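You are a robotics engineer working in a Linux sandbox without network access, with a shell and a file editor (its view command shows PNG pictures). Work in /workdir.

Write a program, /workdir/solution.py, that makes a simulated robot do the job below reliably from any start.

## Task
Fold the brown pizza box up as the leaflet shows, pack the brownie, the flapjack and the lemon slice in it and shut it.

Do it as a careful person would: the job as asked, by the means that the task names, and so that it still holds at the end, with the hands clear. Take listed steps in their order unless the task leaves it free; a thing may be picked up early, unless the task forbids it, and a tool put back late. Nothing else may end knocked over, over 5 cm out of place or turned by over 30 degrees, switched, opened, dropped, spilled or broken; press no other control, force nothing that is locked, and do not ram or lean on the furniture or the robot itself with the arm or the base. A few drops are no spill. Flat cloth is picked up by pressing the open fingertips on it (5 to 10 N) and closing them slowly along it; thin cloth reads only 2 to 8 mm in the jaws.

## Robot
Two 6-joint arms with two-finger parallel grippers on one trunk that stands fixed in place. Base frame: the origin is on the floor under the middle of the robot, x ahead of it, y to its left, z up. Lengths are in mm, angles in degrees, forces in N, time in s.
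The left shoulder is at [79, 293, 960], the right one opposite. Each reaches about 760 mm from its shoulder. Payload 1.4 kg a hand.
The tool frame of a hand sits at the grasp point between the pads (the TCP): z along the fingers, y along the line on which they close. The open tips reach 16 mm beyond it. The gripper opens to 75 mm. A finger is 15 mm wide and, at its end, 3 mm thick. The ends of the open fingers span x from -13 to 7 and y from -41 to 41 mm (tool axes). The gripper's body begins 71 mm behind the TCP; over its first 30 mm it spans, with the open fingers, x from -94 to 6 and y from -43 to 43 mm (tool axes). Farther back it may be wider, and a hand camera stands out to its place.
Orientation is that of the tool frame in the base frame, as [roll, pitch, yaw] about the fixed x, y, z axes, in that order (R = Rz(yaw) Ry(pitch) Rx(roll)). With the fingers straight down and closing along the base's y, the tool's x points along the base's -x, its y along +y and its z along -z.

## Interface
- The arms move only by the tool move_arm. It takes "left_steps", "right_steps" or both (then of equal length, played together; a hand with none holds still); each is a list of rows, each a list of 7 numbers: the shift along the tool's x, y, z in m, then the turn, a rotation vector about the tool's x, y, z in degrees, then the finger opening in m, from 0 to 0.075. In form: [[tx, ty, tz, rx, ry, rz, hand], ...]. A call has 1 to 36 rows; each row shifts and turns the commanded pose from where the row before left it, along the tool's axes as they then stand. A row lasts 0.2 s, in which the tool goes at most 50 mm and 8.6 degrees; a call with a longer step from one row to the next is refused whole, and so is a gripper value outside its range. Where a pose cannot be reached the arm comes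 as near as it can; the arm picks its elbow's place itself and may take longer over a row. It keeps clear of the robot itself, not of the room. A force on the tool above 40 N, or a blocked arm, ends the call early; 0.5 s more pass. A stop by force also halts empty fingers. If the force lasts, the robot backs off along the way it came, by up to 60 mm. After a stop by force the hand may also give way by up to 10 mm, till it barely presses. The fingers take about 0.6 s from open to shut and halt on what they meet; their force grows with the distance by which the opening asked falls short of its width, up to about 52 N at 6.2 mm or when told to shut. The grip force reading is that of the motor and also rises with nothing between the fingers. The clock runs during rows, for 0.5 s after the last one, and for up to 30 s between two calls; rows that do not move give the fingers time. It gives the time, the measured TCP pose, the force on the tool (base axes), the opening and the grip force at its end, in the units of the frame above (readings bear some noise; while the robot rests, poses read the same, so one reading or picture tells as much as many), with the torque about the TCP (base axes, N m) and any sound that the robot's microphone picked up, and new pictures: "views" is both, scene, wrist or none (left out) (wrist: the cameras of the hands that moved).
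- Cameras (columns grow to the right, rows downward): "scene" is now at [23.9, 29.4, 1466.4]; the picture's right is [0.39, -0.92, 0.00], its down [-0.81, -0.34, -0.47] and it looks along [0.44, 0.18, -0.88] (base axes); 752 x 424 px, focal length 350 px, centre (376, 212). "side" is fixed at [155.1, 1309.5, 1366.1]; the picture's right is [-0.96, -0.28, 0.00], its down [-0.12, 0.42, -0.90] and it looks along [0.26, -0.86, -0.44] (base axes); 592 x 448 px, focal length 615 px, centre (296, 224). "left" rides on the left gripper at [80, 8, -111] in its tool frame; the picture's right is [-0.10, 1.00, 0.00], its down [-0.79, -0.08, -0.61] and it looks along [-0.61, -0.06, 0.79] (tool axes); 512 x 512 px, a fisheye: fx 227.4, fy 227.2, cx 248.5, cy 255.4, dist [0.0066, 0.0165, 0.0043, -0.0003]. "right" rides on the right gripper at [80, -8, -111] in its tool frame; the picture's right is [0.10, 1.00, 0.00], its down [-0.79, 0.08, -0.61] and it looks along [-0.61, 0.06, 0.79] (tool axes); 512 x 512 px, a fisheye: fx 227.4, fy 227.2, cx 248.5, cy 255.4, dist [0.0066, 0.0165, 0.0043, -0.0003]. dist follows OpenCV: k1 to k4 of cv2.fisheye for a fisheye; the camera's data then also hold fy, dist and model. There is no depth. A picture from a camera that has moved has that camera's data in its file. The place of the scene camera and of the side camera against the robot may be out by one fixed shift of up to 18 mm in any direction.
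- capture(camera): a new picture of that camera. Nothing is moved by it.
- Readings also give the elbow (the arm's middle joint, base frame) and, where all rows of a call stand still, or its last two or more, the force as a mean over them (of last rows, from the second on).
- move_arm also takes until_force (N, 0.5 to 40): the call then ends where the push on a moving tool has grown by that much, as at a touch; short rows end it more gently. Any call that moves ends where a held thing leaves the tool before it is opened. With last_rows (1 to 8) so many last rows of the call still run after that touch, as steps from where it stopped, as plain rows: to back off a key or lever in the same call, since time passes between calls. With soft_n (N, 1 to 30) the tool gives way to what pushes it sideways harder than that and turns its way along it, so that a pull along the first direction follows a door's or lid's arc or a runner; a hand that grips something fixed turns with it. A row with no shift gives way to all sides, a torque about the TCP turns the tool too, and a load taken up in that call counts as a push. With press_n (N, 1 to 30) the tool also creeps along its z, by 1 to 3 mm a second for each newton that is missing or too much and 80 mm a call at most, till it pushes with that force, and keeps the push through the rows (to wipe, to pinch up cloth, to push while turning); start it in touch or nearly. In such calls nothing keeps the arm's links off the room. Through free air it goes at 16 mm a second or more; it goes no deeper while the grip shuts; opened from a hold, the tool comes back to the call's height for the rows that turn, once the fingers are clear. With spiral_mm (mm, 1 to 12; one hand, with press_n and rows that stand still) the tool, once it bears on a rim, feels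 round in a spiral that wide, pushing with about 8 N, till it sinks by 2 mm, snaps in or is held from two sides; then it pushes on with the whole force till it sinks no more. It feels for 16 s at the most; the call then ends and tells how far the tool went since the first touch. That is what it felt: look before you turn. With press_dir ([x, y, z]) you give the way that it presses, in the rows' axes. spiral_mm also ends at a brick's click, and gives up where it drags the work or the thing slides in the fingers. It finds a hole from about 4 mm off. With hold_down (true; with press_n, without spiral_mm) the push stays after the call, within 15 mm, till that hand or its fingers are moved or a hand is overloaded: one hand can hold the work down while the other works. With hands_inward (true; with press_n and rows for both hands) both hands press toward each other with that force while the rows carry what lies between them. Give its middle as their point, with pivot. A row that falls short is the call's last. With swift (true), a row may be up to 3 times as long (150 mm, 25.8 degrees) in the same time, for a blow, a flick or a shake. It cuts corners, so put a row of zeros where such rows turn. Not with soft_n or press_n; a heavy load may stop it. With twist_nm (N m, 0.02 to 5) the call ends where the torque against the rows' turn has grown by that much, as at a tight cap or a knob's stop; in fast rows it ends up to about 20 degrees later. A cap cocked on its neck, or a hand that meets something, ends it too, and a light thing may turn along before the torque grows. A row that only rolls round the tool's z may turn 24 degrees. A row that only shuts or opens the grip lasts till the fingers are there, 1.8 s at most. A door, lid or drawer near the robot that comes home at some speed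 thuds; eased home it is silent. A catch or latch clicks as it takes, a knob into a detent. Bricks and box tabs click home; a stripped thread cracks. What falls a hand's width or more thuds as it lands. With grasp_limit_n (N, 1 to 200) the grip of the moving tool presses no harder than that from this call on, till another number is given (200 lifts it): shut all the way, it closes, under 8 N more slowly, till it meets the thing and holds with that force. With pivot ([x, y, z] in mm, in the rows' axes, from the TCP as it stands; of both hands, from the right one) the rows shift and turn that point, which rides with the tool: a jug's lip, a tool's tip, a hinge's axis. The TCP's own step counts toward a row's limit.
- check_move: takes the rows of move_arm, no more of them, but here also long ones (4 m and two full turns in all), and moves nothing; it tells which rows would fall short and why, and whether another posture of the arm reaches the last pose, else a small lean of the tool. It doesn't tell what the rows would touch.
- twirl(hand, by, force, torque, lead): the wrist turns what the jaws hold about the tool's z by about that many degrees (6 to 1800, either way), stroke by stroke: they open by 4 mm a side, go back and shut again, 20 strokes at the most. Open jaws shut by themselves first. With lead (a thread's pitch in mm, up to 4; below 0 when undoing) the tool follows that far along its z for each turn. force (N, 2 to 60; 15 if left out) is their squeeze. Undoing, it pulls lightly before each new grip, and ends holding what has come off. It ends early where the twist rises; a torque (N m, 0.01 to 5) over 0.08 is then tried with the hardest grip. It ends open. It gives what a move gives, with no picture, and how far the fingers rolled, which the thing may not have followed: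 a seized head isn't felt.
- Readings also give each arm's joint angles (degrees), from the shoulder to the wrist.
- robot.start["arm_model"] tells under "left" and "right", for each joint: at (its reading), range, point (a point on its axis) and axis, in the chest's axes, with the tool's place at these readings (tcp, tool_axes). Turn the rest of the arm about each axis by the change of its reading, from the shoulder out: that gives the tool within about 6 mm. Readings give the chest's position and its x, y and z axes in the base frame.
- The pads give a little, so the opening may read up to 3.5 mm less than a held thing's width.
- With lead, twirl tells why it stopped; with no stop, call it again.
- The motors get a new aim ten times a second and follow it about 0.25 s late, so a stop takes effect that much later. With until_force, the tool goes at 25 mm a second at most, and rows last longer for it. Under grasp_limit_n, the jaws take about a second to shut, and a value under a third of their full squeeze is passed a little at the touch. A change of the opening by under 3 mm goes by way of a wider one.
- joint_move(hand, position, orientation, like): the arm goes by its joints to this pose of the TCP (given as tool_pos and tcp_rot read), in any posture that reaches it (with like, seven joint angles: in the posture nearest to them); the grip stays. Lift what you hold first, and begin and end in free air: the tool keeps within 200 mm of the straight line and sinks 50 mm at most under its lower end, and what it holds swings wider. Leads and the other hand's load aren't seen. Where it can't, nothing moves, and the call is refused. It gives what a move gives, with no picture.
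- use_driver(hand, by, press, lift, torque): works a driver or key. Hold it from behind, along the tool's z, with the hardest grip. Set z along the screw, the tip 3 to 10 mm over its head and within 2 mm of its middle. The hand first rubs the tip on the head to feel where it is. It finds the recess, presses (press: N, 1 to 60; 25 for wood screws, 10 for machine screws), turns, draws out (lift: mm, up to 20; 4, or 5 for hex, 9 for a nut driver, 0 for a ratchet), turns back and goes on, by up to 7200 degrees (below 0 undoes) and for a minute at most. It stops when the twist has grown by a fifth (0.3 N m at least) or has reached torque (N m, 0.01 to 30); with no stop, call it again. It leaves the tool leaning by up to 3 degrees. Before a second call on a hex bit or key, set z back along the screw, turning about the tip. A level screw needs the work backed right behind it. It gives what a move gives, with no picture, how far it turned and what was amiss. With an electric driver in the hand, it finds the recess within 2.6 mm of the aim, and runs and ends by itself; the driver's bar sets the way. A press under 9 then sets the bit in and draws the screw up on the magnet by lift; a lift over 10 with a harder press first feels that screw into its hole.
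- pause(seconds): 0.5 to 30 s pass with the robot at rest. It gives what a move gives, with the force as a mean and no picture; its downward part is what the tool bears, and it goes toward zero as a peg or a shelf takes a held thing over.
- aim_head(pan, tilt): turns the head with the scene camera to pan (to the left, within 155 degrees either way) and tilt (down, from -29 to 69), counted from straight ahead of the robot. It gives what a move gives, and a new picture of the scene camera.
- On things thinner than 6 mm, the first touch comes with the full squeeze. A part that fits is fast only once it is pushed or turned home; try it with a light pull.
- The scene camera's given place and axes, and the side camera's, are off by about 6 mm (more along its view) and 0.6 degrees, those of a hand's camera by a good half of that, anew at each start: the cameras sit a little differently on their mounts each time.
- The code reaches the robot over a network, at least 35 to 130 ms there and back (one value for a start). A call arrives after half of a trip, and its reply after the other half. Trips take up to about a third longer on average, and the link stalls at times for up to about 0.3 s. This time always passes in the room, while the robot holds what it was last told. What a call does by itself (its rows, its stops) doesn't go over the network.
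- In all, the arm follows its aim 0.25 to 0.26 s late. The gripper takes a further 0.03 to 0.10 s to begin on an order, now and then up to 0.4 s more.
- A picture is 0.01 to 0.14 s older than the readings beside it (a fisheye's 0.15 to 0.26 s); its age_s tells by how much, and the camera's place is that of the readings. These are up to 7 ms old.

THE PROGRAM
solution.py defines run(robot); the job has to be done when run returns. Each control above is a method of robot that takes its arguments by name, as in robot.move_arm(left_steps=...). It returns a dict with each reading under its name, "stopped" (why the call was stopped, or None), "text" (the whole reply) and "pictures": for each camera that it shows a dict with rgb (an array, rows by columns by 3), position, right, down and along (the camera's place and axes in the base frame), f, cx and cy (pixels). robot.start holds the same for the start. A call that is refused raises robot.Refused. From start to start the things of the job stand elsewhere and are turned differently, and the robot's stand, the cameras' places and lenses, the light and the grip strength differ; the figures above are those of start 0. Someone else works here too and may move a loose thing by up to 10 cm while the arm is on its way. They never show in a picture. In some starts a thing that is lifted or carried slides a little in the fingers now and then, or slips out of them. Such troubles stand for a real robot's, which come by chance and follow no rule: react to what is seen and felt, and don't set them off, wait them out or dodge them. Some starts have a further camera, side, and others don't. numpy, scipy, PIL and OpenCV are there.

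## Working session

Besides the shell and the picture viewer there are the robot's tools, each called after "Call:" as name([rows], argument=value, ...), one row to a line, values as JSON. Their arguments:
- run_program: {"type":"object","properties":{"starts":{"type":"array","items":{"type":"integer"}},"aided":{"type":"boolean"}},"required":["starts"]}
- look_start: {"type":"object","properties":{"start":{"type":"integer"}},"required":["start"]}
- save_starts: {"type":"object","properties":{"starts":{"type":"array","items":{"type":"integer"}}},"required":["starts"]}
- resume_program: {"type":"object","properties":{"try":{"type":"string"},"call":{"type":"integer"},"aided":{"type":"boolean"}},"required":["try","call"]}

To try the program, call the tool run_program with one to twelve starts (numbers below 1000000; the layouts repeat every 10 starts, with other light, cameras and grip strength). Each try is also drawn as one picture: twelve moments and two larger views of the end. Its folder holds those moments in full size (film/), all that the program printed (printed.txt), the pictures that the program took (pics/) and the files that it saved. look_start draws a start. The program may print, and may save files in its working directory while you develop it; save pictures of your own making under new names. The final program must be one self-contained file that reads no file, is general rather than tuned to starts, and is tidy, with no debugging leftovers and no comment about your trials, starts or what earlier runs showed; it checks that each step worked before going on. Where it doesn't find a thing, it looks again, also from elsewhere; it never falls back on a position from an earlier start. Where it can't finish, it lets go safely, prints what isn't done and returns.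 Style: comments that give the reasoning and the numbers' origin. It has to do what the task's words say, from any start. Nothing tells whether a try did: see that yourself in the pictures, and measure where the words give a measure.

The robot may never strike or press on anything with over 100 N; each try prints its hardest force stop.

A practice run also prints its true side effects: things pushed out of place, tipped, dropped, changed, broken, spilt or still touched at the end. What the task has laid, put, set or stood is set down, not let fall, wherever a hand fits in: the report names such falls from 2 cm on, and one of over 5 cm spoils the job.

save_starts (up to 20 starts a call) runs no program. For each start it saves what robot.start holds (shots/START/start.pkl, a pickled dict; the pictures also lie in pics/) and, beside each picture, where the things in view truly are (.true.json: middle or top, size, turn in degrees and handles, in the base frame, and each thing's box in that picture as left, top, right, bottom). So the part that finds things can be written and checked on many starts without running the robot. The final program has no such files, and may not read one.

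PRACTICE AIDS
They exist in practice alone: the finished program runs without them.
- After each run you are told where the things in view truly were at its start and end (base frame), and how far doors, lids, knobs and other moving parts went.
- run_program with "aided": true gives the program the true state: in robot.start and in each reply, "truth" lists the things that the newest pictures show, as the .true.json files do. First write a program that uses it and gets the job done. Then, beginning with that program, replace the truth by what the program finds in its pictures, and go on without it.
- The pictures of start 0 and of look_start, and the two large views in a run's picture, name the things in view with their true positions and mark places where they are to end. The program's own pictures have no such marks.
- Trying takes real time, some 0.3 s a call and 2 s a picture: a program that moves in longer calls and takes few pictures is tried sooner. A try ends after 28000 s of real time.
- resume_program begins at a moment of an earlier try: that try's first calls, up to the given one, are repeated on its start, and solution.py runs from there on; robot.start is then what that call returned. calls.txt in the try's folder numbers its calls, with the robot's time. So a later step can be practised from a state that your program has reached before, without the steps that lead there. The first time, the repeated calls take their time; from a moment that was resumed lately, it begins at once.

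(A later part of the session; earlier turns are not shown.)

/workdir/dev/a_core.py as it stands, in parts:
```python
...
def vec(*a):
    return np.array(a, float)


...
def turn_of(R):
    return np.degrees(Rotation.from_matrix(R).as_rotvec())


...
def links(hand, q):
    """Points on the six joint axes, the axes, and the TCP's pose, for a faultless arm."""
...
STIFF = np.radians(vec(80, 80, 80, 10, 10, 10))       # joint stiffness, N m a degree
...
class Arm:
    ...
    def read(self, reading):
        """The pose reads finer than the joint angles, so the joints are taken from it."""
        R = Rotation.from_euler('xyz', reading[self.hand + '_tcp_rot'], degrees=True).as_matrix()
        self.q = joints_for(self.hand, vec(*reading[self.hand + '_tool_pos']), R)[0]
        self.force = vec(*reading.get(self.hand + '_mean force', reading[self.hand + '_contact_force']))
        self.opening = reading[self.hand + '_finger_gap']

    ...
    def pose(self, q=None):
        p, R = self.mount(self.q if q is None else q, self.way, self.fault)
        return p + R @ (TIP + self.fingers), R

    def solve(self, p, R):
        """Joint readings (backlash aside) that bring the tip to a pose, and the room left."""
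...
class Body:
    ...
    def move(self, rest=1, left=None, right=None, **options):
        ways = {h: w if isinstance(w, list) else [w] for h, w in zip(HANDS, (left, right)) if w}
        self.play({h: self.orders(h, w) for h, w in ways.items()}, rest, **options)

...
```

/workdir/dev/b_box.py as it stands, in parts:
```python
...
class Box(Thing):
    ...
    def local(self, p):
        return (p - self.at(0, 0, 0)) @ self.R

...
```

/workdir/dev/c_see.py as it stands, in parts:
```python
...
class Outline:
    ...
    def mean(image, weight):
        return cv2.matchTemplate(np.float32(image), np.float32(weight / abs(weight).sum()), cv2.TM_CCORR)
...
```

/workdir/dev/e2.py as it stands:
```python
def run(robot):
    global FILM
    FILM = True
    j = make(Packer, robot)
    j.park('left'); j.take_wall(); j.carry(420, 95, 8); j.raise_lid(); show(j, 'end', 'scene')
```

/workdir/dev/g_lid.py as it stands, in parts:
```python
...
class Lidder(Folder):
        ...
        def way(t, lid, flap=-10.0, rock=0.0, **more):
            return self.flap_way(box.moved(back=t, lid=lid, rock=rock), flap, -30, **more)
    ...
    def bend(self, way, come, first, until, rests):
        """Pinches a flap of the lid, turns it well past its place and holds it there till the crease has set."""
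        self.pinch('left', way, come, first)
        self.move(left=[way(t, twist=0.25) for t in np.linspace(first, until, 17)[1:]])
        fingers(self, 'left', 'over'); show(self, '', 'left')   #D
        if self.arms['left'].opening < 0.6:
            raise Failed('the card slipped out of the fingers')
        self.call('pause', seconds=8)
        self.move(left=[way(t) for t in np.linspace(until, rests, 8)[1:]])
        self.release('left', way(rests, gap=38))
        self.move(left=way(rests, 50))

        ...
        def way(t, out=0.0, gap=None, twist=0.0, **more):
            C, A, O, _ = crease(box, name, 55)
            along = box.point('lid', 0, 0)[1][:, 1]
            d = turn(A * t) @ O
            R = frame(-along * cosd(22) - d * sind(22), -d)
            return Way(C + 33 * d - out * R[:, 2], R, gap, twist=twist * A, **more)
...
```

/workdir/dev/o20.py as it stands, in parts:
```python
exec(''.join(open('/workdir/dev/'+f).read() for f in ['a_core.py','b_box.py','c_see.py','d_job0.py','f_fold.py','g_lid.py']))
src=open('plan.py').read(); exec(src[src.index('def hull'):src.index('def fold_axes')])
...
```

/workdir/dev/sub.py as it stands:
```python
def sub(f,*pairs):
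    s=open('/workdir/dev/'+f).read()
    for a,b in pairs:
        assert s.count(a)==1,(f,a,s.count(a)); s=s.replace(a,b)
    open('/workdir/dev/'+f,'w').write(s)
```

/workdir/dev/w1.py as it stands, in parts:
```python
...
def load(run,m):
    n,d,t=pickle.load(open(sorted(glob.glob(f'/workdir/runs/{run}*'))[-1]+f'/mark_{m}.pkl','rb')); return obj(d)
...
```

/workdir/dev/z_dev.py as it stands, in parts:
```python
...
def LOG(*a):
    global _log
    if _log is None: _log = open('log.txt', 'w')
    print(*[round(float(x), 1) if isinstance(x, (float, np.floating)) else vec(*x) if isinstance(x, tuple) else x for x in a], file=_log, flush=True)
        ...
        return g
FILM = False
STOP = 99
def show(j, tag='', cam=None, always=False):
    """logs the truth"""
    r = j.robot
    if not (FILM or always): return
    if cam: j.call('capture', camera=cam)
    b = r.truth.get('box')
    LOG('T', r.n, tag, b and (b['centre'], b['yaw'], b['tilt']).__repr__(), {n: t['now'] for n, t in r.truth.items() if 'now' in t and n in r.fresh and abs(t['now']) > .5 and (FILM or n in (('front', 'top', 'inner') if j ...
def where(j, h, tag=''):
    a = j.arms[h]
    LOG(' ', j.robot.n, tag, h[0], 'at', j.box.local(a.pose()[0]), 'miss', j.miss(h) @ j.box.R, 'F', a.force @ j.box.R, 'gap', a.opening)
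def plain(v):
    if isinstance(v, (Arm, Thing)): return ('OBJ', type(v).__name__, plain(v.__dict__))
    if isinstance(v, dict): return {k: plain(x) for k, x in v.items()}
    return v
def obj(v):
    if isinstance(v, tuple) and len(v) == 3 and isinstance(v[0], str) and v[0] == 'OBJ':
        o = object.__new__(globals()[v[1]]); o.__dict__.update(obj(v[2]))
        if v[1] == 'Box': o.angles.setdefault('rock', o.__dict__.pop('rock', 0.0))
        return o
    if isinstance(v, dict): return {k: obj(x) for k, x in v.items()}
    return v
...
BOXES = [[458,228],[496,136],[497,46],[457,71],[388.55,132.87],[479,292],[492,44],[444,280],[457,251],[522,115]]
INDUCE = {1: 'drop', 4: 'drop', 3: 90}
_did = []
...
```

```bash
cd /workdir; ./lg 078_start65 250 | grep -v 'settle' | sed -n '/MARK K8/,$p' | sed -E 's/front 90.*//' | cut -c1-170 | head -70; ./lg 078_start74 250 | tail -12 | cut -c1-250; grep -A1 'passed its limit' runs/078_start64/log.txt runs/078_start69/log.txt runs/077_start51/log.txt | cut -c1-600
```

```text
== MARK K8 call 346 t 826.5
 fit 408 488
 fit 408 488
V 352 look [425.6 19.3 21.6] err [0.3 -1.8 -0.8] 
 cake brownie 0.75
 cake flapjack 0.74
 cake lemon slice 0.83
V 355 found brownie [401.5 -147.5 -5.4] err [-3. 0.6 -1.8]
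V 355 found flapjack [346.7 -230.3 -1.4] err [-3.4 0.2 -0.8]
V 355 found lemon slice [523. -162.8 -34.5] err [-2.6 0.4 -2.9]
== MARK M call 355 t 845.7
 cake flapjack 0.80
V 357 hover flapjack [349.6 -231.9 -0.8] err [-0.6 -1.5 -0.2]
 362 round r at [-175. -201.5 5.3] miss [-0.6 -0.5 -1.2] F [0.8 0.7 -2.3] gap 63.8
 363 cake grip 12.2 gap 39.9 tips [-181.8 -220.3 5.6] [-166.6 -183.4 5.7] F [0.9 0.7 -1.3]
 confirm [-0.6 -0.2 0.] [-0.6 -0.2 0.] [297, 297, 303]
 slid -14
 371 laid grip 12.1 gap 39.9 tips [-21.2 13.4 5.9] [-20.9 53.3 5.6] F [0.4 -1.2 3.6]
 fit 422 499
V 377 look [424.1 20.4 22.1] err [-1.2 -0.7 -0.3] 
 cake flapjack 0.82
V 378 inside flapjack [397.8 76. 18.1] err [-1.2 2.1 -0.3]
 cake lemon slice 0.79
V 380 hover lemon slice [525.3 -168.6 -32.7] err [-0.4 -5.4 -1.1]
 384 round r at [16. -203.7 7.2] miss [0.3 -0.4 0.6] F [-0.2 -0.8 2.5] gap 63.8
 385 cake grip 15.4 gap 39.8 tips [-0.2 -215.1 6.8] [32.2 -192. 6.6] F [-1.1 -0.4 3.]
 confirm [0.6 -0.7 -0.5] [0.6 -0.7 -0.5] [302, 302, 303]
 slid -16
 393 laid grip 15.4 gap 39.8 tips [-21.3 -57.5 7.7] [-21. -17.7 7.6] F [1.4 0.3 5.8]
 fit 426 506
V 399 look [424.7 20.6 22.2] err [-0.6 -0.5 -0.2] 
 cake flapjack 0.83
V 400 inside flapjack [398.4 76.3 18.] err [-0.6 2.4 -0.4]
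 cake lemon slice 0.83
V 400 inside lemon slice [437.2 -28. 23.6] err [3.5 -1.1 -0.8]
 cake brownie 0.75
V 402 hover brownie [403.5 -150.1 -4.8] err [-1.1 -2. -1.2]
 406 drawn r at [-77.4 -152.4 19.9] miss [1.5 -0.4 0.4] F [-4.8 0.8 5.9] gap 0
 fit 408 490
V 409 look [424.1 21.6 22.] err [-1.3 0.5 -0.4] 
 cake flapjack 0.82
V 410 inside flapjack [397.8 77.1 18.1] err [-1.2 3.2 -0.3]
 cake lemon slice 0.82
V 410 inside lemon slice [435.7 -27.3 23.6] err [2. -0.5 -0.9]
 cake brownie 0.05
 cake brownie 0.75
V 412 found brownie [407. -146.4 -5.6] err [-3.5 0.6 -2.1]
 cake brownie 0.71
V 414 hover brownie [409.4 -149.3 -4.8] err [-1.1 -2.2 -1.2]
 418 drawn r at [-80.6 -153.7 20.] miss [-2.2 -0.3 0.4] F [2.9 2.2 6.2] gap 0
 fit 411 493
V 421 look [424.4 22.1 22.1] err [-0.9 1. -0.3] 
 cake flapjack 0.82
V 422 inside flapjack [398.1 77.7 18.] err [-0.8 3.8 -0.5]
 cake lemon slice 0.83
V 422 inside lemon slice [436.1 -26.6 23.6] err [2.4 0.3 -0.9]
 cake brownie 0.06
 cake brownie 0.76
V 424 found brownie [407. -146.5 -5.6] err [-3.6 0.6 -2.]
 cake brownie 0.75
V 426 hover brownie [409.3 -149.5 -4.8] err [-1.2 -2.4 -1.2]
 430 drawn r at [-80.4 -154.1 19.8] miss [-1.4 -0.4 0.3] F [2.4 1.5 6.9] gap 0
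 fit 408 491
V 433 look [424. 21.5 22.] err [-1.3 0.5 -0.4] 
 cake flapjack 0.82
V 434 inside flapjack [397.8 77. 17.9] err [-1.1 3.2 -0.5]
 cake lemon slice 0.83
V 434 inside lemon slice [435.6 -27.2 23.5] err [1.9 -0.4 -0.9]
 cake brownie 0.06
 cake brownie 0.76
 465 in grip 0.1 gap 41.4 tips [0. -81.4 50.7] [-0.1 -54. 81.8] F [-0.7 -0.3 2.]
== MARK P call 465 t 1037.1
 466 free grip 0 gap 55.8 tips [-7.5 -114.6 54.9] [-7.4 -60.3 67.9] F [-3.8 -3.4 0.5]
 467 home grip 0.1 gap 55.5 tips [-22.8 -126.7 12.3] [-22. -72.2 22.6] F [1.2 1.2 3.1]
 fit 83 365
 fit 126 340
 fit 103 298
 fit 122 337
 fit 27 280
 fit 207 462
V 477 lid [442.8 44. -2.1] err [7.1 183.8 -0.1] front 90/90 top 80/81 inner 100/98 back 71/ lid 105/28 flap 90/65 side+ 90/ fe+ 90/90 be+ 90/ wing+ 89/88 side- 90/89 fe- 90/90 be- 90/91 wing- 89/88
== MARK K10 call 477 t 1076
runs/078_start64/log.txt:   # 131 ['stopped in row 11 (right hand): the force on the tool passed its limit at 40 N (the readings are from after the stop); the commanded pose is now the measured one']
runs/078_start64/log.txt-   ## ['left_tool_pos: [412.7, 229.6, 758.2]', 'left_contact_force: [4.5, -0.8, 2.1]', 'left_finger_gap: 0.0', 'left_joint angles: [10.0, 42.8, 0.0, 98.8, 37.2, 86.8, -1.8]', 'right_tool_pos: [394.4, -70.8, 756.9]', 'right_contact_force: [-1.5, -2.7, -0.1]', 'right_finger_gap: 0.1', 'right_joint angles: [34.3, 39.3, 0.0, 105.2, 18.8, 89.0, -2.8]']
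runs/078_start64/log.txt:!! sliding the box a move was cut short: stopped in row 11 (right hand): the force on the tool passed its limit at 40 N (the readings are from after the stop); the commanded pose is now the measured one
runs/078_start64/log.txt-   fit 68 297
--
runs/078_start69/log.txt:   # 205 ['stopped in row 7 (right hand): the force on the tool passed its limit at 40 N (the readings are from after the stop); the commanded pose is now the measured one']
runs/078_start69/log.txt-   ## ['left_tool_pos: [412.6, 176.1, 764.5]', 'left_contact_force: [-0.1, 0.4, 4.7]', 'left_finger_gap: 69.8', 'left_joint angles: [19.5, 29.7, 0.0, 121.7, 5.7, 90.4, 0.4]', 'right_tool_pos: [535.7, -42.8, 766.3]', 'right_contact_force: [-2.3, -0.5, 0.5]', 'right_finger_gap: 30.1', 'right_joint angles: [22.9, 59.2, 0.0, 67.6, 37.3, 87.0, 81.9]']
runs/078_start69/log.txt:!! folding the ears in a move was cut short: stopped in row 7 (right hand): the force on the tool passed its limit at 40 N (the readings are from after the stop); the commanded pose is now the measured one
runs/078_start69/log.txt-   fit 262 275
--
runs/077_start51/log.txt:   # 191 ['stopped in row 6 (right hand): the force on the tool passed its limit at 40 N (the readings are from after the stop); the commanded pose is now the measured one']
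runs/077_start51/log.txt-   ## ['left_tool_pos: [411.9, 182.1, 761.3]', 'left_contact_force: [-0.6, -0.1, 4.6]', 'left_finger_gap: 70.6', 'left_joint angles: [18.6, 30.9, 0.0, 120.0, 8.3, 89.7, -1.3]', 'right_tool_pos: [535.0, -36.3, 767.1]', 'right_contact_force: [-2.5, -1.2, 1.6]', 'right_finger_gap: 30.0', 'right_joint angles: [23.4, 59.0, 0.0, 68.1, 35.9, 86.5, 80.5]']
runs/077_start51/log.txt:!! folding the ears in a move was cut short: stopped in row 6 (right hand): the force on the tool passed its limit at 40 N (the readings are from after the stop); the commanded pose is now the measured one
runs/077_start51/log.txt-   fit 253 281
```

View /workdir/runs/078_start74/film/08_729s.png

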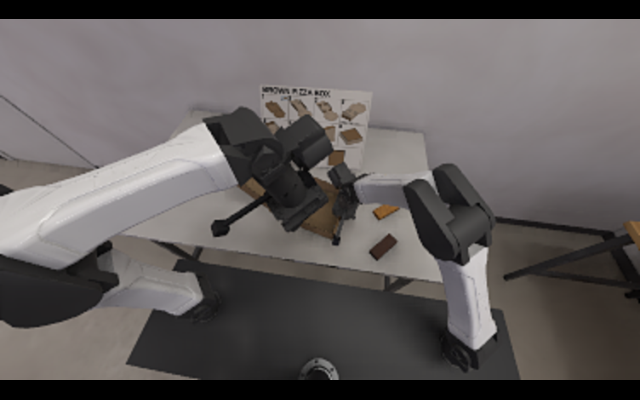

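```bash
cd /workdir; cat mk; cat dev/e.py; for s in 60 61 62 63 64 65 66 67 68 69 71 74; do echo -n "$s: "; ls runs/078_start$s/pics | grep -c side; done; cd dev; python3 - <<'E'
exec(''.join(open('/workdir/dev/'+f).read() for f in ['a_core.py','b_box.py','c_see.py','d_job0.py','z_dev.py']))
import itertools
np.set_printoptions(precision=2)
for run,q in (('078_start64',[34.3, 39.3, 105.2, 18.8, 89.0, -2.8]),('078_start69',[22.9, 59.2, 67.6, 37.3, 87.0, 81.9]),('077_start51',[23.4, 59.0,68.1, 35.9, 86.5, 80.5])):
    n,d,t=pickle.load(open(f'/workdir/runs/{run}/mark_K4.pkl','rb')); a=obj(d)['arms']['right']
    P,A,tcp,ax=links('right',vec(*q)); J=np.c_[np.cross(A,(tcp-P)/1000),A]
    print(run,a.drag.mean(0),max(np.linalg.norm(np.linalg.solve(J,np.array(s)*a.drag.mean(0)*STIFF)[:3]) for s in itertools.product((-1,1),repeat=6)))
E
```

```text
#!/usr/bin/env python3
# mk [-r RUN MARK] files... : joins dev files into solution.py
import sys,pickle,base64,py_compile,glob
import re,os
a=sys.argv[1:]; res=None
while a[0]=='-r':
    f=glob.glob(f'/workdir/runs/{a[1]}*/mark_{a[2]}.pkl')[0]; b=open(f,'rb').read(); res={**(res or {}),float(re.search(r'call %d t (\S+)'%pickle.loads(b)[0],open(os.path.dirname(f)+'/log.txt').read())[1]):base64.b64encode(b).decode()}; print('resume',f.split('/')[3],'call',pickle.loads(b)[0]); a=a[3:]
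s=''.join(open('/workdir/dev/'+f).read() for f in ['a_core.py','b_box.py','c_see.py','d_job0.py']+a[:-1]+['z_dev.py']+a[-1:])
s+='\nRESUME = %r\n'%res
open('/workdir/solution.py','w').write(s); py_compile.compile('/workdir/solution.py',doraise=True)


_run = run
def run(robot):
    if robot.start['time_s'] > 1 and RESUME is None:
        print(robot.start['text'])
        for c in ('scene', 'left', 'right'): robot.capture(camera=c)
        return
    try:
        _run(robot)
    except Exception:
        LOG(traceback.format_exc()[-700:])
60: 2
61: 2
62: 2
63: 2
64: 2
65: 2
66: 2
67: 2
68: 2
69: 2
71: 2
74: 2
078_start64 [0.37 1.14 0.81 0.67 0.6  0.56] 11.4330788852083
078_start69 [0.38 1.02 0.91 0.82 0.71 0.68] 17.768146673091895
077_start51 [0.33 1.18 1.14 0.79 0.66 0.54] 21.252256876010964
```

```bash
cd /workdir/dev; cat sub.py; python3 - <<'E'
from sub import sub
sub('g_lid.py',("        self.move(left=[way(t, twist=0.25) for t in np.linspace(first, until, 17)[1:]])\n",
"""        for t in np.linspace(first, until, 17)[1:] if FILM else ():   #D
            self.move(left=way(t, twist=0.25), rest=2); probe(self, 'left', t)   #D
        if not FILM: self.move(left=[way(t, twist=0.25) for t in np.linspace(first, until, 17)[1:]])
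"""))
sub('z_dev.py',("FILM = False\nSTOP = 99","FILM = True\nSTOP = 8"),("INDUCE = {1: 'drop', 4: 'drop', 3: 90}","INDUCE = {}"),
("def plain(v):","""def probe(j, h, t):
    a = j.arms[h]; where(j, h, t)
    LOG('        q', a.q, 'lag', a.told - a.q, 'turn', turn_of(a.pose()[1] @ a.aim[1].T) @ j.box.R, 'Rt', j.box.local(j.arms['right'].pose()[0]))
    show(j, '', 'side')
    if t > 100: show(j, '', 'right')
def plain(v):"""))
E
cd ..; ./mkall -r 078_start74 wing-
```

```text
def sub(f,*pairs):
    s=open('/workdir/dev/'+f).read()
    for a,b in pairs:
        assert s.count(a)==1,(f,a,s.count(a)); s=s.replace(a,b)
    open('/workdir/dev/'+f,'w').write(s)
resume 078_start74 call 302
```

Call:
resume_program(try="078_start74", call=302, aided=true)

```text
start 74: the program ran to its end; ended at 787 s after 53 calls; force stops 0; side effects: bake box front is still touched; bake box inner is still touched; picture: runs/079_start74/film.png
truly, at the start (base frame, mm): brown pizza box middle [389.0, 133.0, 741.0], turned -11.0 degrees; brownie middle [327.0, -165.0, 750.0], turned 137.0 degrees; brown pizza box inside top [389.0, 135.0, 743.0], turned -11.0 degrees; flapjack middle [475.0, -177.0, 750.0], turned 128.0 degrees; lemon slice middle [594.0, -144.0, 750.0], turned 126.0 degrees; brown pizza box left side middle [273.0, 156.0, 741.0], turned to 0.0 degrees (shut 90.0, open 0.0); brown pizza box left front ear middle [249.0, 35.0, 741.0], turned to -0.0 degrees (shut 90.0, open 0.0); brown pizza box front wall middle [365.0, 12.0, 741.0], turned to -0.0 degrees (shut 90.0, open 0.0); brown pizza box inner wall middle [353.0, -46.0, 741.0], turned to -0.0 degrees (shut 90.0, open 0.0); brown pizza box wall top middle [359.0, -17.0, 741.0],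 turned to -0.0 degrees (shut 90.0, open 0.0); brown pizza box left back ear middle [296.0, 276.0, 741.0], turned to 0.0 degrees (shut 90.0, open 0.0); brown pizza box back wall middle [412.0, 254.0, 741.0], turned to -0.0 degrees (shut 90.0, open 0.0); brown pizza box right side middle [505.0, 110.0, 741.0], turned to 0.0 degrees (shut 90.0, open 0.0); brown pizza box right front ear middle [481.0, -10.0, 741.0], turned to -0.0 degrees (shut 90.0, open 0.0); brown pizza box right back ear middle [528.0, 230.0, 741.0], turned to 0.0 degrees (shut 90.0, open 0.0); brown pizza box lid middle [435.0, 370.0, 741.0], turned to 0.0 degrees (shut 90.0, open 0.0)
truly, at the end (base frame, mm): brown pizza box middle [443.0, 98.0, 758.0], turned -13.0 degrees; brownie middle [327.0, -165.0, 750.0], turned 137.0 degrees; brown pizza box inside top [443.0, 99.0, 760.0], turned -13.0 degrees; flapjack middle [475.0, -177.0, 750.0], turned 128.0 degrees; lemon slice middle [594.0, -144.0, 750.0], turned 126.0 degrees; brown pizza box inner wall middle [422.0, 6.0, 770.0], turned to 100.6 degrees (shut 90.0, open 0.0); brown pizza box front wall middle [421.0, 0.0, 768.0], turned to 89.7 degrees (shut 90.0, open 0.0); brown pizza box wall top middle [420.0, -1.0, 795.0], turned to 79.9 degrees (shut 90.0, open 0.0); brown pizza box left front ear middle [360.0, 17.0, 769.0], turned to 89.6 degrees (shut 90.0, open 0.0); brown pizza box left side middle [352.0, 114.0, 784.0], turned to 88.7 degrees (shut 90.0, open 0.0); brown pizza box right side middle [532.0, 73.0, 784.0], turned to 88.7 degrees (shut 90.0, open 0.0); brown pizza box left back ear middle [401.0, 197.0, 800.0], turned to 89.9 degrees (shut 90.0, open 0.0); brown pizza box right back ear middle [524.0, 169.0, 800.0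], turned to 89.3 degrees (shut 90.0, open 0.0); brown pizza box left lid wing middle [406.0, 330.0, 850.0], turned to 89.4 degrees (shut 90.0, open 0.0); brown pizza box back wall middle [470.0, 216.0, 779.0], turned to 0.2 degrees (shut 90.0, open 0.0); brown pizza box lid flap middle [510.0, 393.0, 900.0], turned to 62.8 degrees (shut 90.0, open 0.0)
truly, parts that move: brown pizza box left side turns from 90 (shut) to 0 (open) degrees: 0 at the start, 0 to 144.3 on the way, 88.7 at the end; brown pizza box left front ear turns from 90 (shut) to 0 (open) degrees: -0 at the start, -22.4 to 153.9 on the way, 89.6 at the end; brown pizza box front wall turns from 90 (shut) to 0 (open) degrees: -0 at the start, -0.1 to 90.6 on the way, 89.7 at the end; brown pizza box inner wall turns from 90 (shut) to 0 (open) degrees: -0 at the start, -0 to 105.8 on the way, 100.6 at the end; brown pizza box wall top turns from 90 (shut) to 0 (open) degrees: -0 at the start, -0.2 to 98.2 on the way, 79.9 at the end; brown pizza box left back ear turns from 90 (shut) to 0 (open) degrees: 0 at the start, -22.3 to 153.2 on the way, 89.9 at the end; brown pizza box back wall turns from 90 (shut) to 0 (open) degrees: -0 at the start, -2.5 to 33.3 on the way, 0.2 at the end; brown pizza box right side turns from 90 (shut) to 0 (open) degrees: 0 at the start, 0 to 141.8 on the way, 88.7 at the end
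```

```bash
cd /workdir; ./lg 079_start74 260 | cut -c1-200 | sed -n 4,80p; ls runs/079_start74/pics | grep png | tr '\n' ' '
```

```text
 fit 440 461
V 305 lid [436.4 94.5 -12.4] err [-1.3 -0.8 -0.4] front 90/90 top 80/80 inner 100/100 back 33/ lid 4/ flap 0/-1 side+ 90/89 fe+ 90/90 be+ 90/89 wing+ 89/ side- 90/89 fe- 90/90 be- 90/90 wing- 89/89 ro
 settle [-4.4 7.8 -4.4]
 settle [0.2 2.1 2.5]
 settle [-0.6 0.6 2.8]
 311 pinched grip 55.9 gap 2 tips [-19.4 293.9 148.5] [-19.4 295.3 147.1] F [3.6 3.7 -0.]
T 312 ([443, 91, 756], -13, 9) {side- 88.8, fe- 89.6, front 89.6, inner 100.5, top 79.9, side+ 88.7, fe+ 89.6, lid 5.6, wing- 89.4, flap 8.7, wing+ 89.6}
 313 17.5 l at [-19.7 293. 152.1] miss [0.3 -4.1 0.3] F [4.5 3.9 1.2] gap 2.2
 q [-20.9 30.8 75.2 61.4 51.1 -23.6] lag [0.1 -1.4 0.5 -1.5 2.3 -0.3] turn [-0.8 0.2 -0.2] Rt [-6.4 -90.4 16.7]
T 314 ([443, 92, 757], -13, 9) {side- 88.8, fe- 89.6, front 89.6, inner 100.5, top 79.9, side+ 88.7, fe+ 89.6, lid 6.5, wing- 89.4, flap 14.5, wing+ 89.6}
 315 25 l at [-20.3 290.8 153.9] miss [-0.3 -4.5 0.9] F [4.5 3.7 1.5] gap 2.2
 q [-18.2 26.1 80. 56.5 57.9 -22.1] lag [0. -1.2 0.5 -1.5 2.2 -0.5] turn [-0.7 0.3 -0.2] Rt [-6.4 -90.4 16.6]
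T 316 ([443, 92, 757], -13, 9) {side- 88.8, fe- 89.6, front 89.6, inner 100.6, top 79.9, side+ 88.7, fe+ 89.6, lid 7.2, wing- 89.4, flap 21, wing+ 89.6}
 317 32.5 l at [-21.5 290.2 153.5] miss [-1.5 -3.3 -0.3] F [4.3 3.2 1.7] gap 2.2
 q [-15.4 22. 84.7 51.9 65.1 -21.3] lag [0.2 -1.1 0.3 -1.4 2.1 -0.5] turn [-0.7 0.5 0.1] Rt [-6.4 -90.1 16.5]
T 318 ([443, 93, 757], -12, 9) {side- 88.7, fe- 89.6, front 89.6, inner 100.6, top 79.8, side+ 88.7, fe+ 89.6, lid 7.6, wing- 89.4, flap 28.3, wing+ 89.6}
 319 40 l at [-23.1 289.6 153.5] miss [-3.1 -1.8 -1.] F [4.3 3.2 2.] gap 2.2
 q [-12.3 18.1 89.4 47.4 72.7 -20.8] lag [0.4 -0.9 -0.1 -1.2 1.8 -0.6] turn [-0.4 0.5 0.4] Rt [-6.3 -89.8 16.6]
T 320 ([443, 93, 757], -12, 9) {side- 88.7, fe- 89.6, front 89.6, inner 100.6, top 79.8, side+ 88.7, fe+ 89.6, lid 7.7, wing- 89.4, flap 36, wing+ 89.6}
 321 47.5 l at [-22.3 288.9 153.2] miss [-2.3 -0.4 -1.6] F [4.7 2.8 2.] gap 2.2
 q [-8.7 15.4 93.1 43.4 80.7 -20.8] lag [0.4 -1.2 0.4 -1.3 1.5 -0.3] turn [-0. 0.6 0.3] Rt [-6.4 -89.8 16.5]
T 322 ([443, 93, 757], -12, 9) {side- 88.7, fe- 89.6, front 89.6, inner 100.6, top 79.8, side+ 88.7, fe+ 89.6, lid 7.8, wing- 89.4, flap 44.1, wing+ 89.6}
 323 55 l at [-22.9 289. 151.5] miss [-2.9 -0.5 -0.6] F [5.2 2.3 1.9] gap 2.2
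 q [-5.7 13.3 96.9 39.4 87.7 -21.3] lag [0.3 -1. 0.5 -1.4 1.2 -2.2] turn [0. 0.7 0.7] Rt [-6.3 -89.7 16.7]
T 324 ([442, 93, 757], -12, 9) {side- 88.7, fe- 89.6, front 89.6, inner 100.7, top 79.8, side+ 88.7, fe+ 89.6, lid 8, wing- 89.4, flap 51.4, wing+ 89.6}
 325 62.5 l at [-23.4 291.7 146.7] miss [-3.4 1. -1.] F [5.3 2.2 2.1] gap 2.2
 q [-3.3 12.1 100.7 35. 94.3 -22.3] lag [0.4 -1.1 0.5 -1.3 1. -2.1] turn [0.2 0.8 0.7] Rt [-6.3 -89.6 16.7]
T 326 ([442, 93, 757], -12, 9) {side- 88.7, fe- 89.6, front 89.6, inner 100.7, top 79.7, side+ 88.7, fe+ 89.6, lid 8, wing- 89.4, flap 59.3, wing+ 89.6}
 327 70 l at [-24.1 294.7 141.9] miss [-4.1 2.9 -1.1] F [5.9 2.1 1.8] gap 2.2
 q [-0.8 11.1 104.7 30.1 101.1 -23.6] lag [0.5 -1. 0.2 -1. 0.7 -1.8] turn [0.7 0.7 0.8] Rt [-6.2 -89.5 16.8]
T 328 ([442, 94, 757], -12, 9) {side- 88.7, fe- 89.6, front 89.6, inner 100.7, top 79.7, side+ 88.7, fe+ 89.6, lid 8, wing- 89.4, flap 67.2, wing+ 89.6}
 329 77.5 l at [-24.7 296.8 137.7] miss [-4.7 4. -0.5] F [6.1 1.2 1.6] gap 2
 q [1.8 10.6 108.6 24.8 108.1 -25.] lag [0.4 -0.9 0. -0.7 -0. -1.8] turn [1.3 0.7 1.1] Rt [-6.2 -89.3 16.8]
T 330 ([442, 94, 757], -12, 9) {side- 88.7, fe- 89.6, front 89.6, inner 100.7, top 79.7, side+ 88.7, fe+ 89.6, lid 8, wing- 89.4, flap 75.1, wing+ 89.6}
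 331 85 l at [-25. 298.3 134.3] miss [-5. 4.4 1.2] F [3.8 1.1 2.3] gap 2
 q [4.1 10.7 111.9 19.9 114.4 -26.7] lag [0.5 -0.1 0.5 -1.2 0.1 -1.9] turn [1.1 0.8 1.2] Rt [-6.1 -89.3 16.9]
T 332 ([442, 94, 757], -12, 9) {side- 88.7, fe- 89.6, front 89.6, inner 100.7, top 79.7, side+ 88.7, fe+ 89.6, lid 8, wing- 89.4, flap 81.8, wing+ 89.6}
 333 92.5 l at [-23.6 299.6 128.6] miss [-3.6 4.6 0.9] F [0.8 1. 4.2] gap 2
 q [6.2 11.6 115.3 13.7 120.3 -29.] lag [0.6 0.9 0.8 -1.2 0.4 -1.8] turn [0.9 0.7 1.1] Rt [-6. -89.6 16.9]
T 334 ([442, 94, 756], -12, 9) {side- 88.7, fe- 89.6, front 89.6, inner 101, top 79.4, side+ 88.7, fe+ 89.6, lid 11.4, wing- 89.4, flap 87.6, wing+ 89.6}
 335 100 l at [-23.1 300.6 123.7] miss [-3.1 4.7 1.5] F [1.2 1.2 4.7] gap 2
 q [8.3 12.9 118.9 6.4 126.5 -32.1] lag [0.6 0.9 0.7 -0.8 0.2 -1.6] turn [1.1 0.5 1.1] Rt [-5.9 -89.6 17.1]
T 336 ([443, 94, 756], -12, 8) {side- 88.7, fe- 89.6, front 89.6, inner 101.2, top 79.2, side+ 88.7, fe+ 89.6, lid 14.2, wing- 89.4, flap 94.2, wing+ 89.6}
 337 107.5 l at [-21.2 300.8 118.7] miss [-1.2 3.8 2.3] F [1.4 0.5 5.1] gap 2
 q [10.1 14.9 122. -1.6 131.8 -35.7] lag [0.6 0.9 1.1 -1. 0.7 -1.6] turn [0.7 0.3 0.9] Rt [-5.8 -89.9 17.3]
T 338 ([443, 93, 755], -13, 8) {side- 88.7, fe- 89.6, front 89.6, inner 101.5, top 78.9, side+ 88.7, fe+ 89.6, lid 18.5, wing- 89.4, flap 99.5, wing+ 89.6}
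T 339 ([443, 93, 755], -13, 8) {side- 88.7, fe- 89.6, front 89.6, inner 101.5, top 78.9, side+ 88.7, fe+ 89.6, lid 18.5, wing- 89.4, flap 99.5, wing+ 89.6}
 340 115 l at [-21.5 299.9 116.3] miss [-1.5 3.5 2.9] F [1.8 -0.2 5.9] gap 2.2
 q [12.2 17.5 125.7 -12.3 138.4 -41.1] lag [0.5 1. 0.8 -0.2 0.4 -1.3] turn [0.9 -0. 0.9] Rt [-5.5 -89.8 17.2]
T 341 ([443, 94, 755], -13, 8) {side- 88.7, fe- 89.6, front 89.6, inner 101.7, top 78.7, side+ 88.7, fe+ 89.6, lid 22.4, wing- 89.4, flap 105.6, wing+ 89.6}
T 342 ([443, 94, 755], -13, 8) {side- 88.7, fe- 89.6, front 89.6, inner 101.7, top 78.7, side+ 88.7, fe+ 89.6, lid 22.4, wing- 89.4, flap 105.6, wing+ 89.6}
 343 122.5 l at [-20.8 295.9 113.4] miss [-0.8 0.6 1.7] F [2.9 -2.2 5.6] gap 2.3
 q [14.5 21.5 128.9 -25.1 144.6 -48.] lag [0.2 0.8 0.8 -0.2 0.3 -1.7] turn [0.6 -0.2 0.9] Rt [-5.5 -89.7 17.3]
T 344 ([443, 94, 755], -13, 7) {side- 88.7, fe- 89.6, front 89.6, inner 101.8, top 78.6, side+ 88.7, fe+ 89.6, lid 37.4, wing- 89.4, flap 108.9, wing+ 89.6}
T 345 ([443, 94, 755], -13, 7) {side- 88.7, fe- 89.6, front 89.6, inner 101.8, top 78.6, side+ 88.7, fe+ 89.6, lid 37.4, wing- 89.4, flap 108.9, wing+ 89.6}
 346 130 l at [-17.4 292.1 114.7] miss [2.6 -2.2 4.9] F [2.3 -3.2 6.1] gap 2.6
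 q [16.2 26.6 131.6 -42.1 149.4 -58.7] lag [-0.1 1.1 1.1 0.1 0.6 -1.4] turn [0.4 -0.8 0.2] Rt [-5.8 -86.4 17.4]
T 347 ([445, 97, 756], -14, 8) {side- 88.7, fe- 89.6, front 89.6, inner 102, top 78.4, side+ 88.7, fe+ 89.6, lid 49, wing- 89.4, flap 112.4, wing+ 89.6}
T 348 ([445, 97, 756], -14, 8) {side- 88.7, fe- 89.6, front 89.6, inner 102, top 78.4, side+ 88.7, fe+ 89.6, lid 49, wing- 89.4, flap 112.4, wing+ 89.6}
 348 over grip 55.8 gap 2.6 tips [-17.4 291.6 113.5] [-17.4 292.6 115.9] F [2.3 -3.2 6.1]
T 349 ([445, 97, 756], -14, 8) {side- 88.7, fe- 89.6, front 89.6, inner 102, top 78.4, side+ 88.7, fe+ 89.6, lid 49, wing- 89.4, flap 112.4, wing+ 89.6}
 fit 277 464
 fit 434 470
V 355 lid [437.2 105.7 -12.7] err [-1.4 2.4 -0.7] front 90/90 top 80/80 inner 100/101 back 3/0 lid 19/ flap 65/ side+ 90/89 fe+ 90/90 be+ 90/89 wing+ 89/ side- 90/89 fe- 90/90 be- 90/90 wing- 89/89 ro
== MARK flap call 355 t 786.7
== MARK K8 call 355 t 786.7
350_left.png 353_left.png 360_left.png 362_side.png 364_side.png 366_side.png 368_side.png 370_side.png 372_side.png 374_side.png 377_side.png 379_side.png 381_side.png 383_side.png 385_side.png 387_side.png 388_right.png 390_side.png 391_right.png 393_side.png 394_right.png 396_side.png 397_right.png 398_left.png 404_left.png 
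```

```bash
cd /workdir/dev; ./vw 079_start74 -n 3 -k 1 383 390 396 388 394 397
```

```text
/workdir/runs/079_start74 ['383_side', '390_side', '396_side', '388_right', '394_right', '397_right']
```

View /workdir/tmp/a.png

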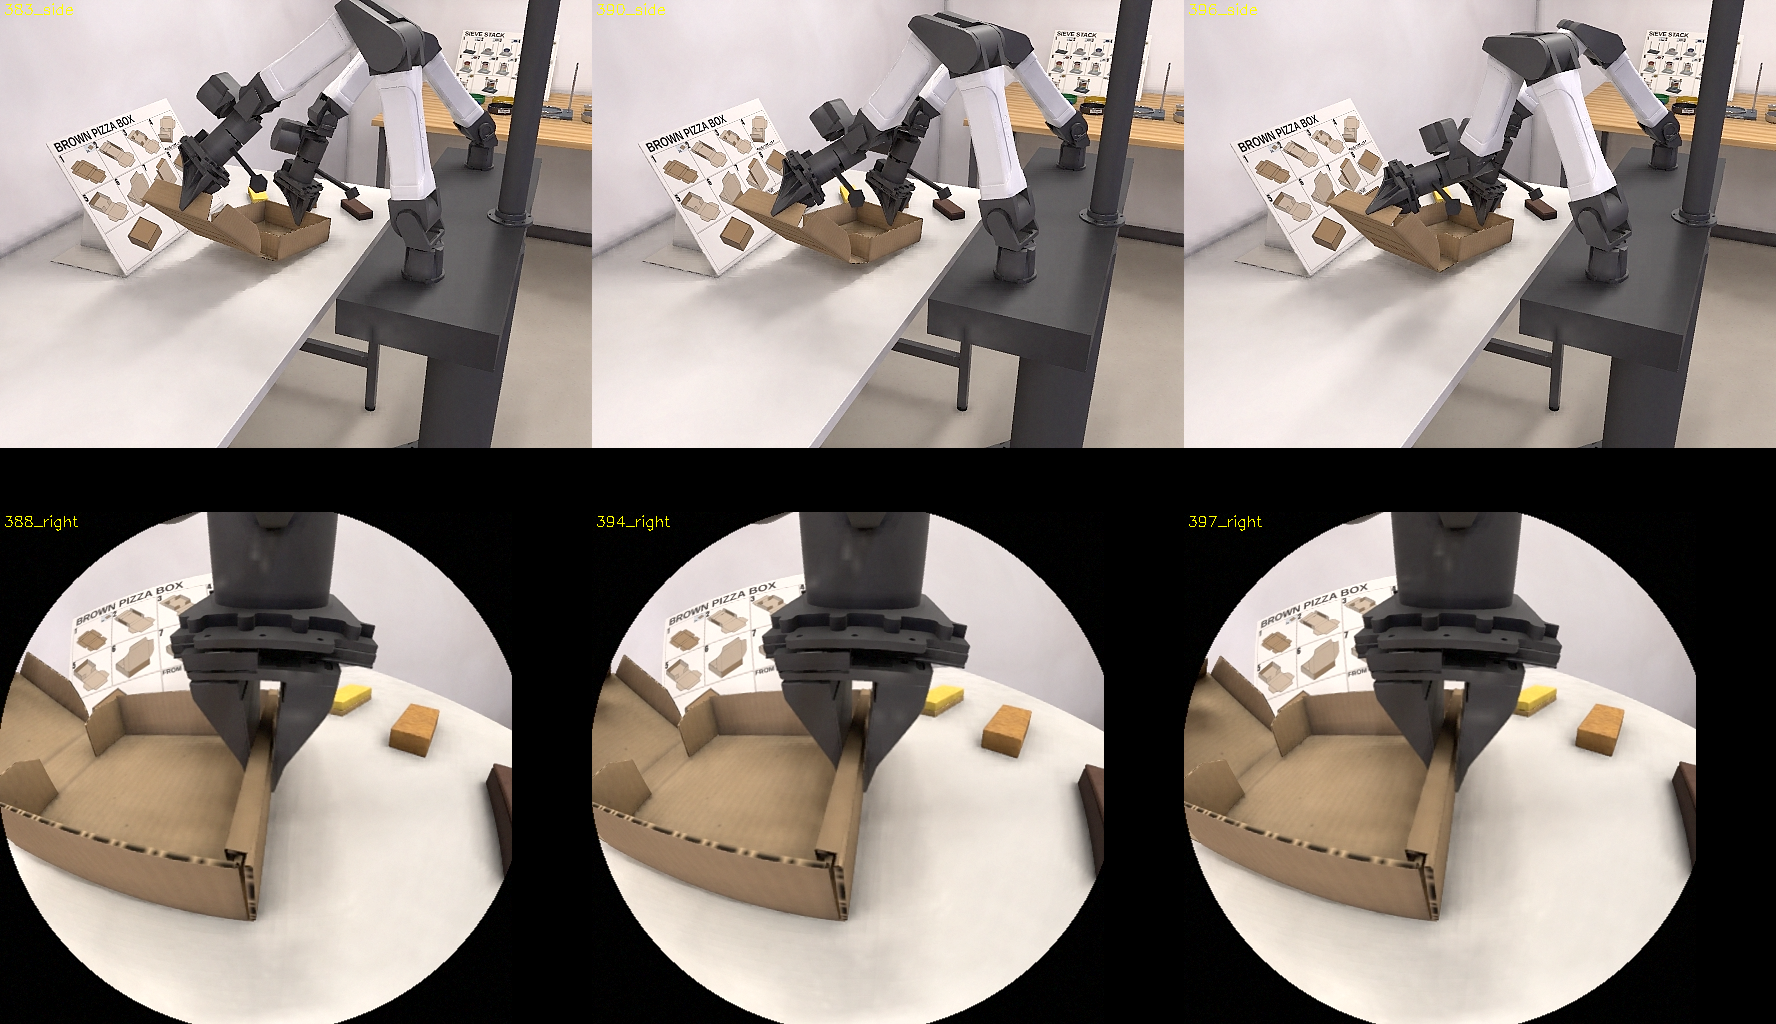

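```bash
cd /workdir/dev; ./vw 079_start74 -n 3 -k 3 -c 120,120,330,290 381 383 387 390 393 396
```

```text
/workdir/runs/079_start74 ['381_side', '383_side', '387_side', '390_side', '393_side', '396_side']
```

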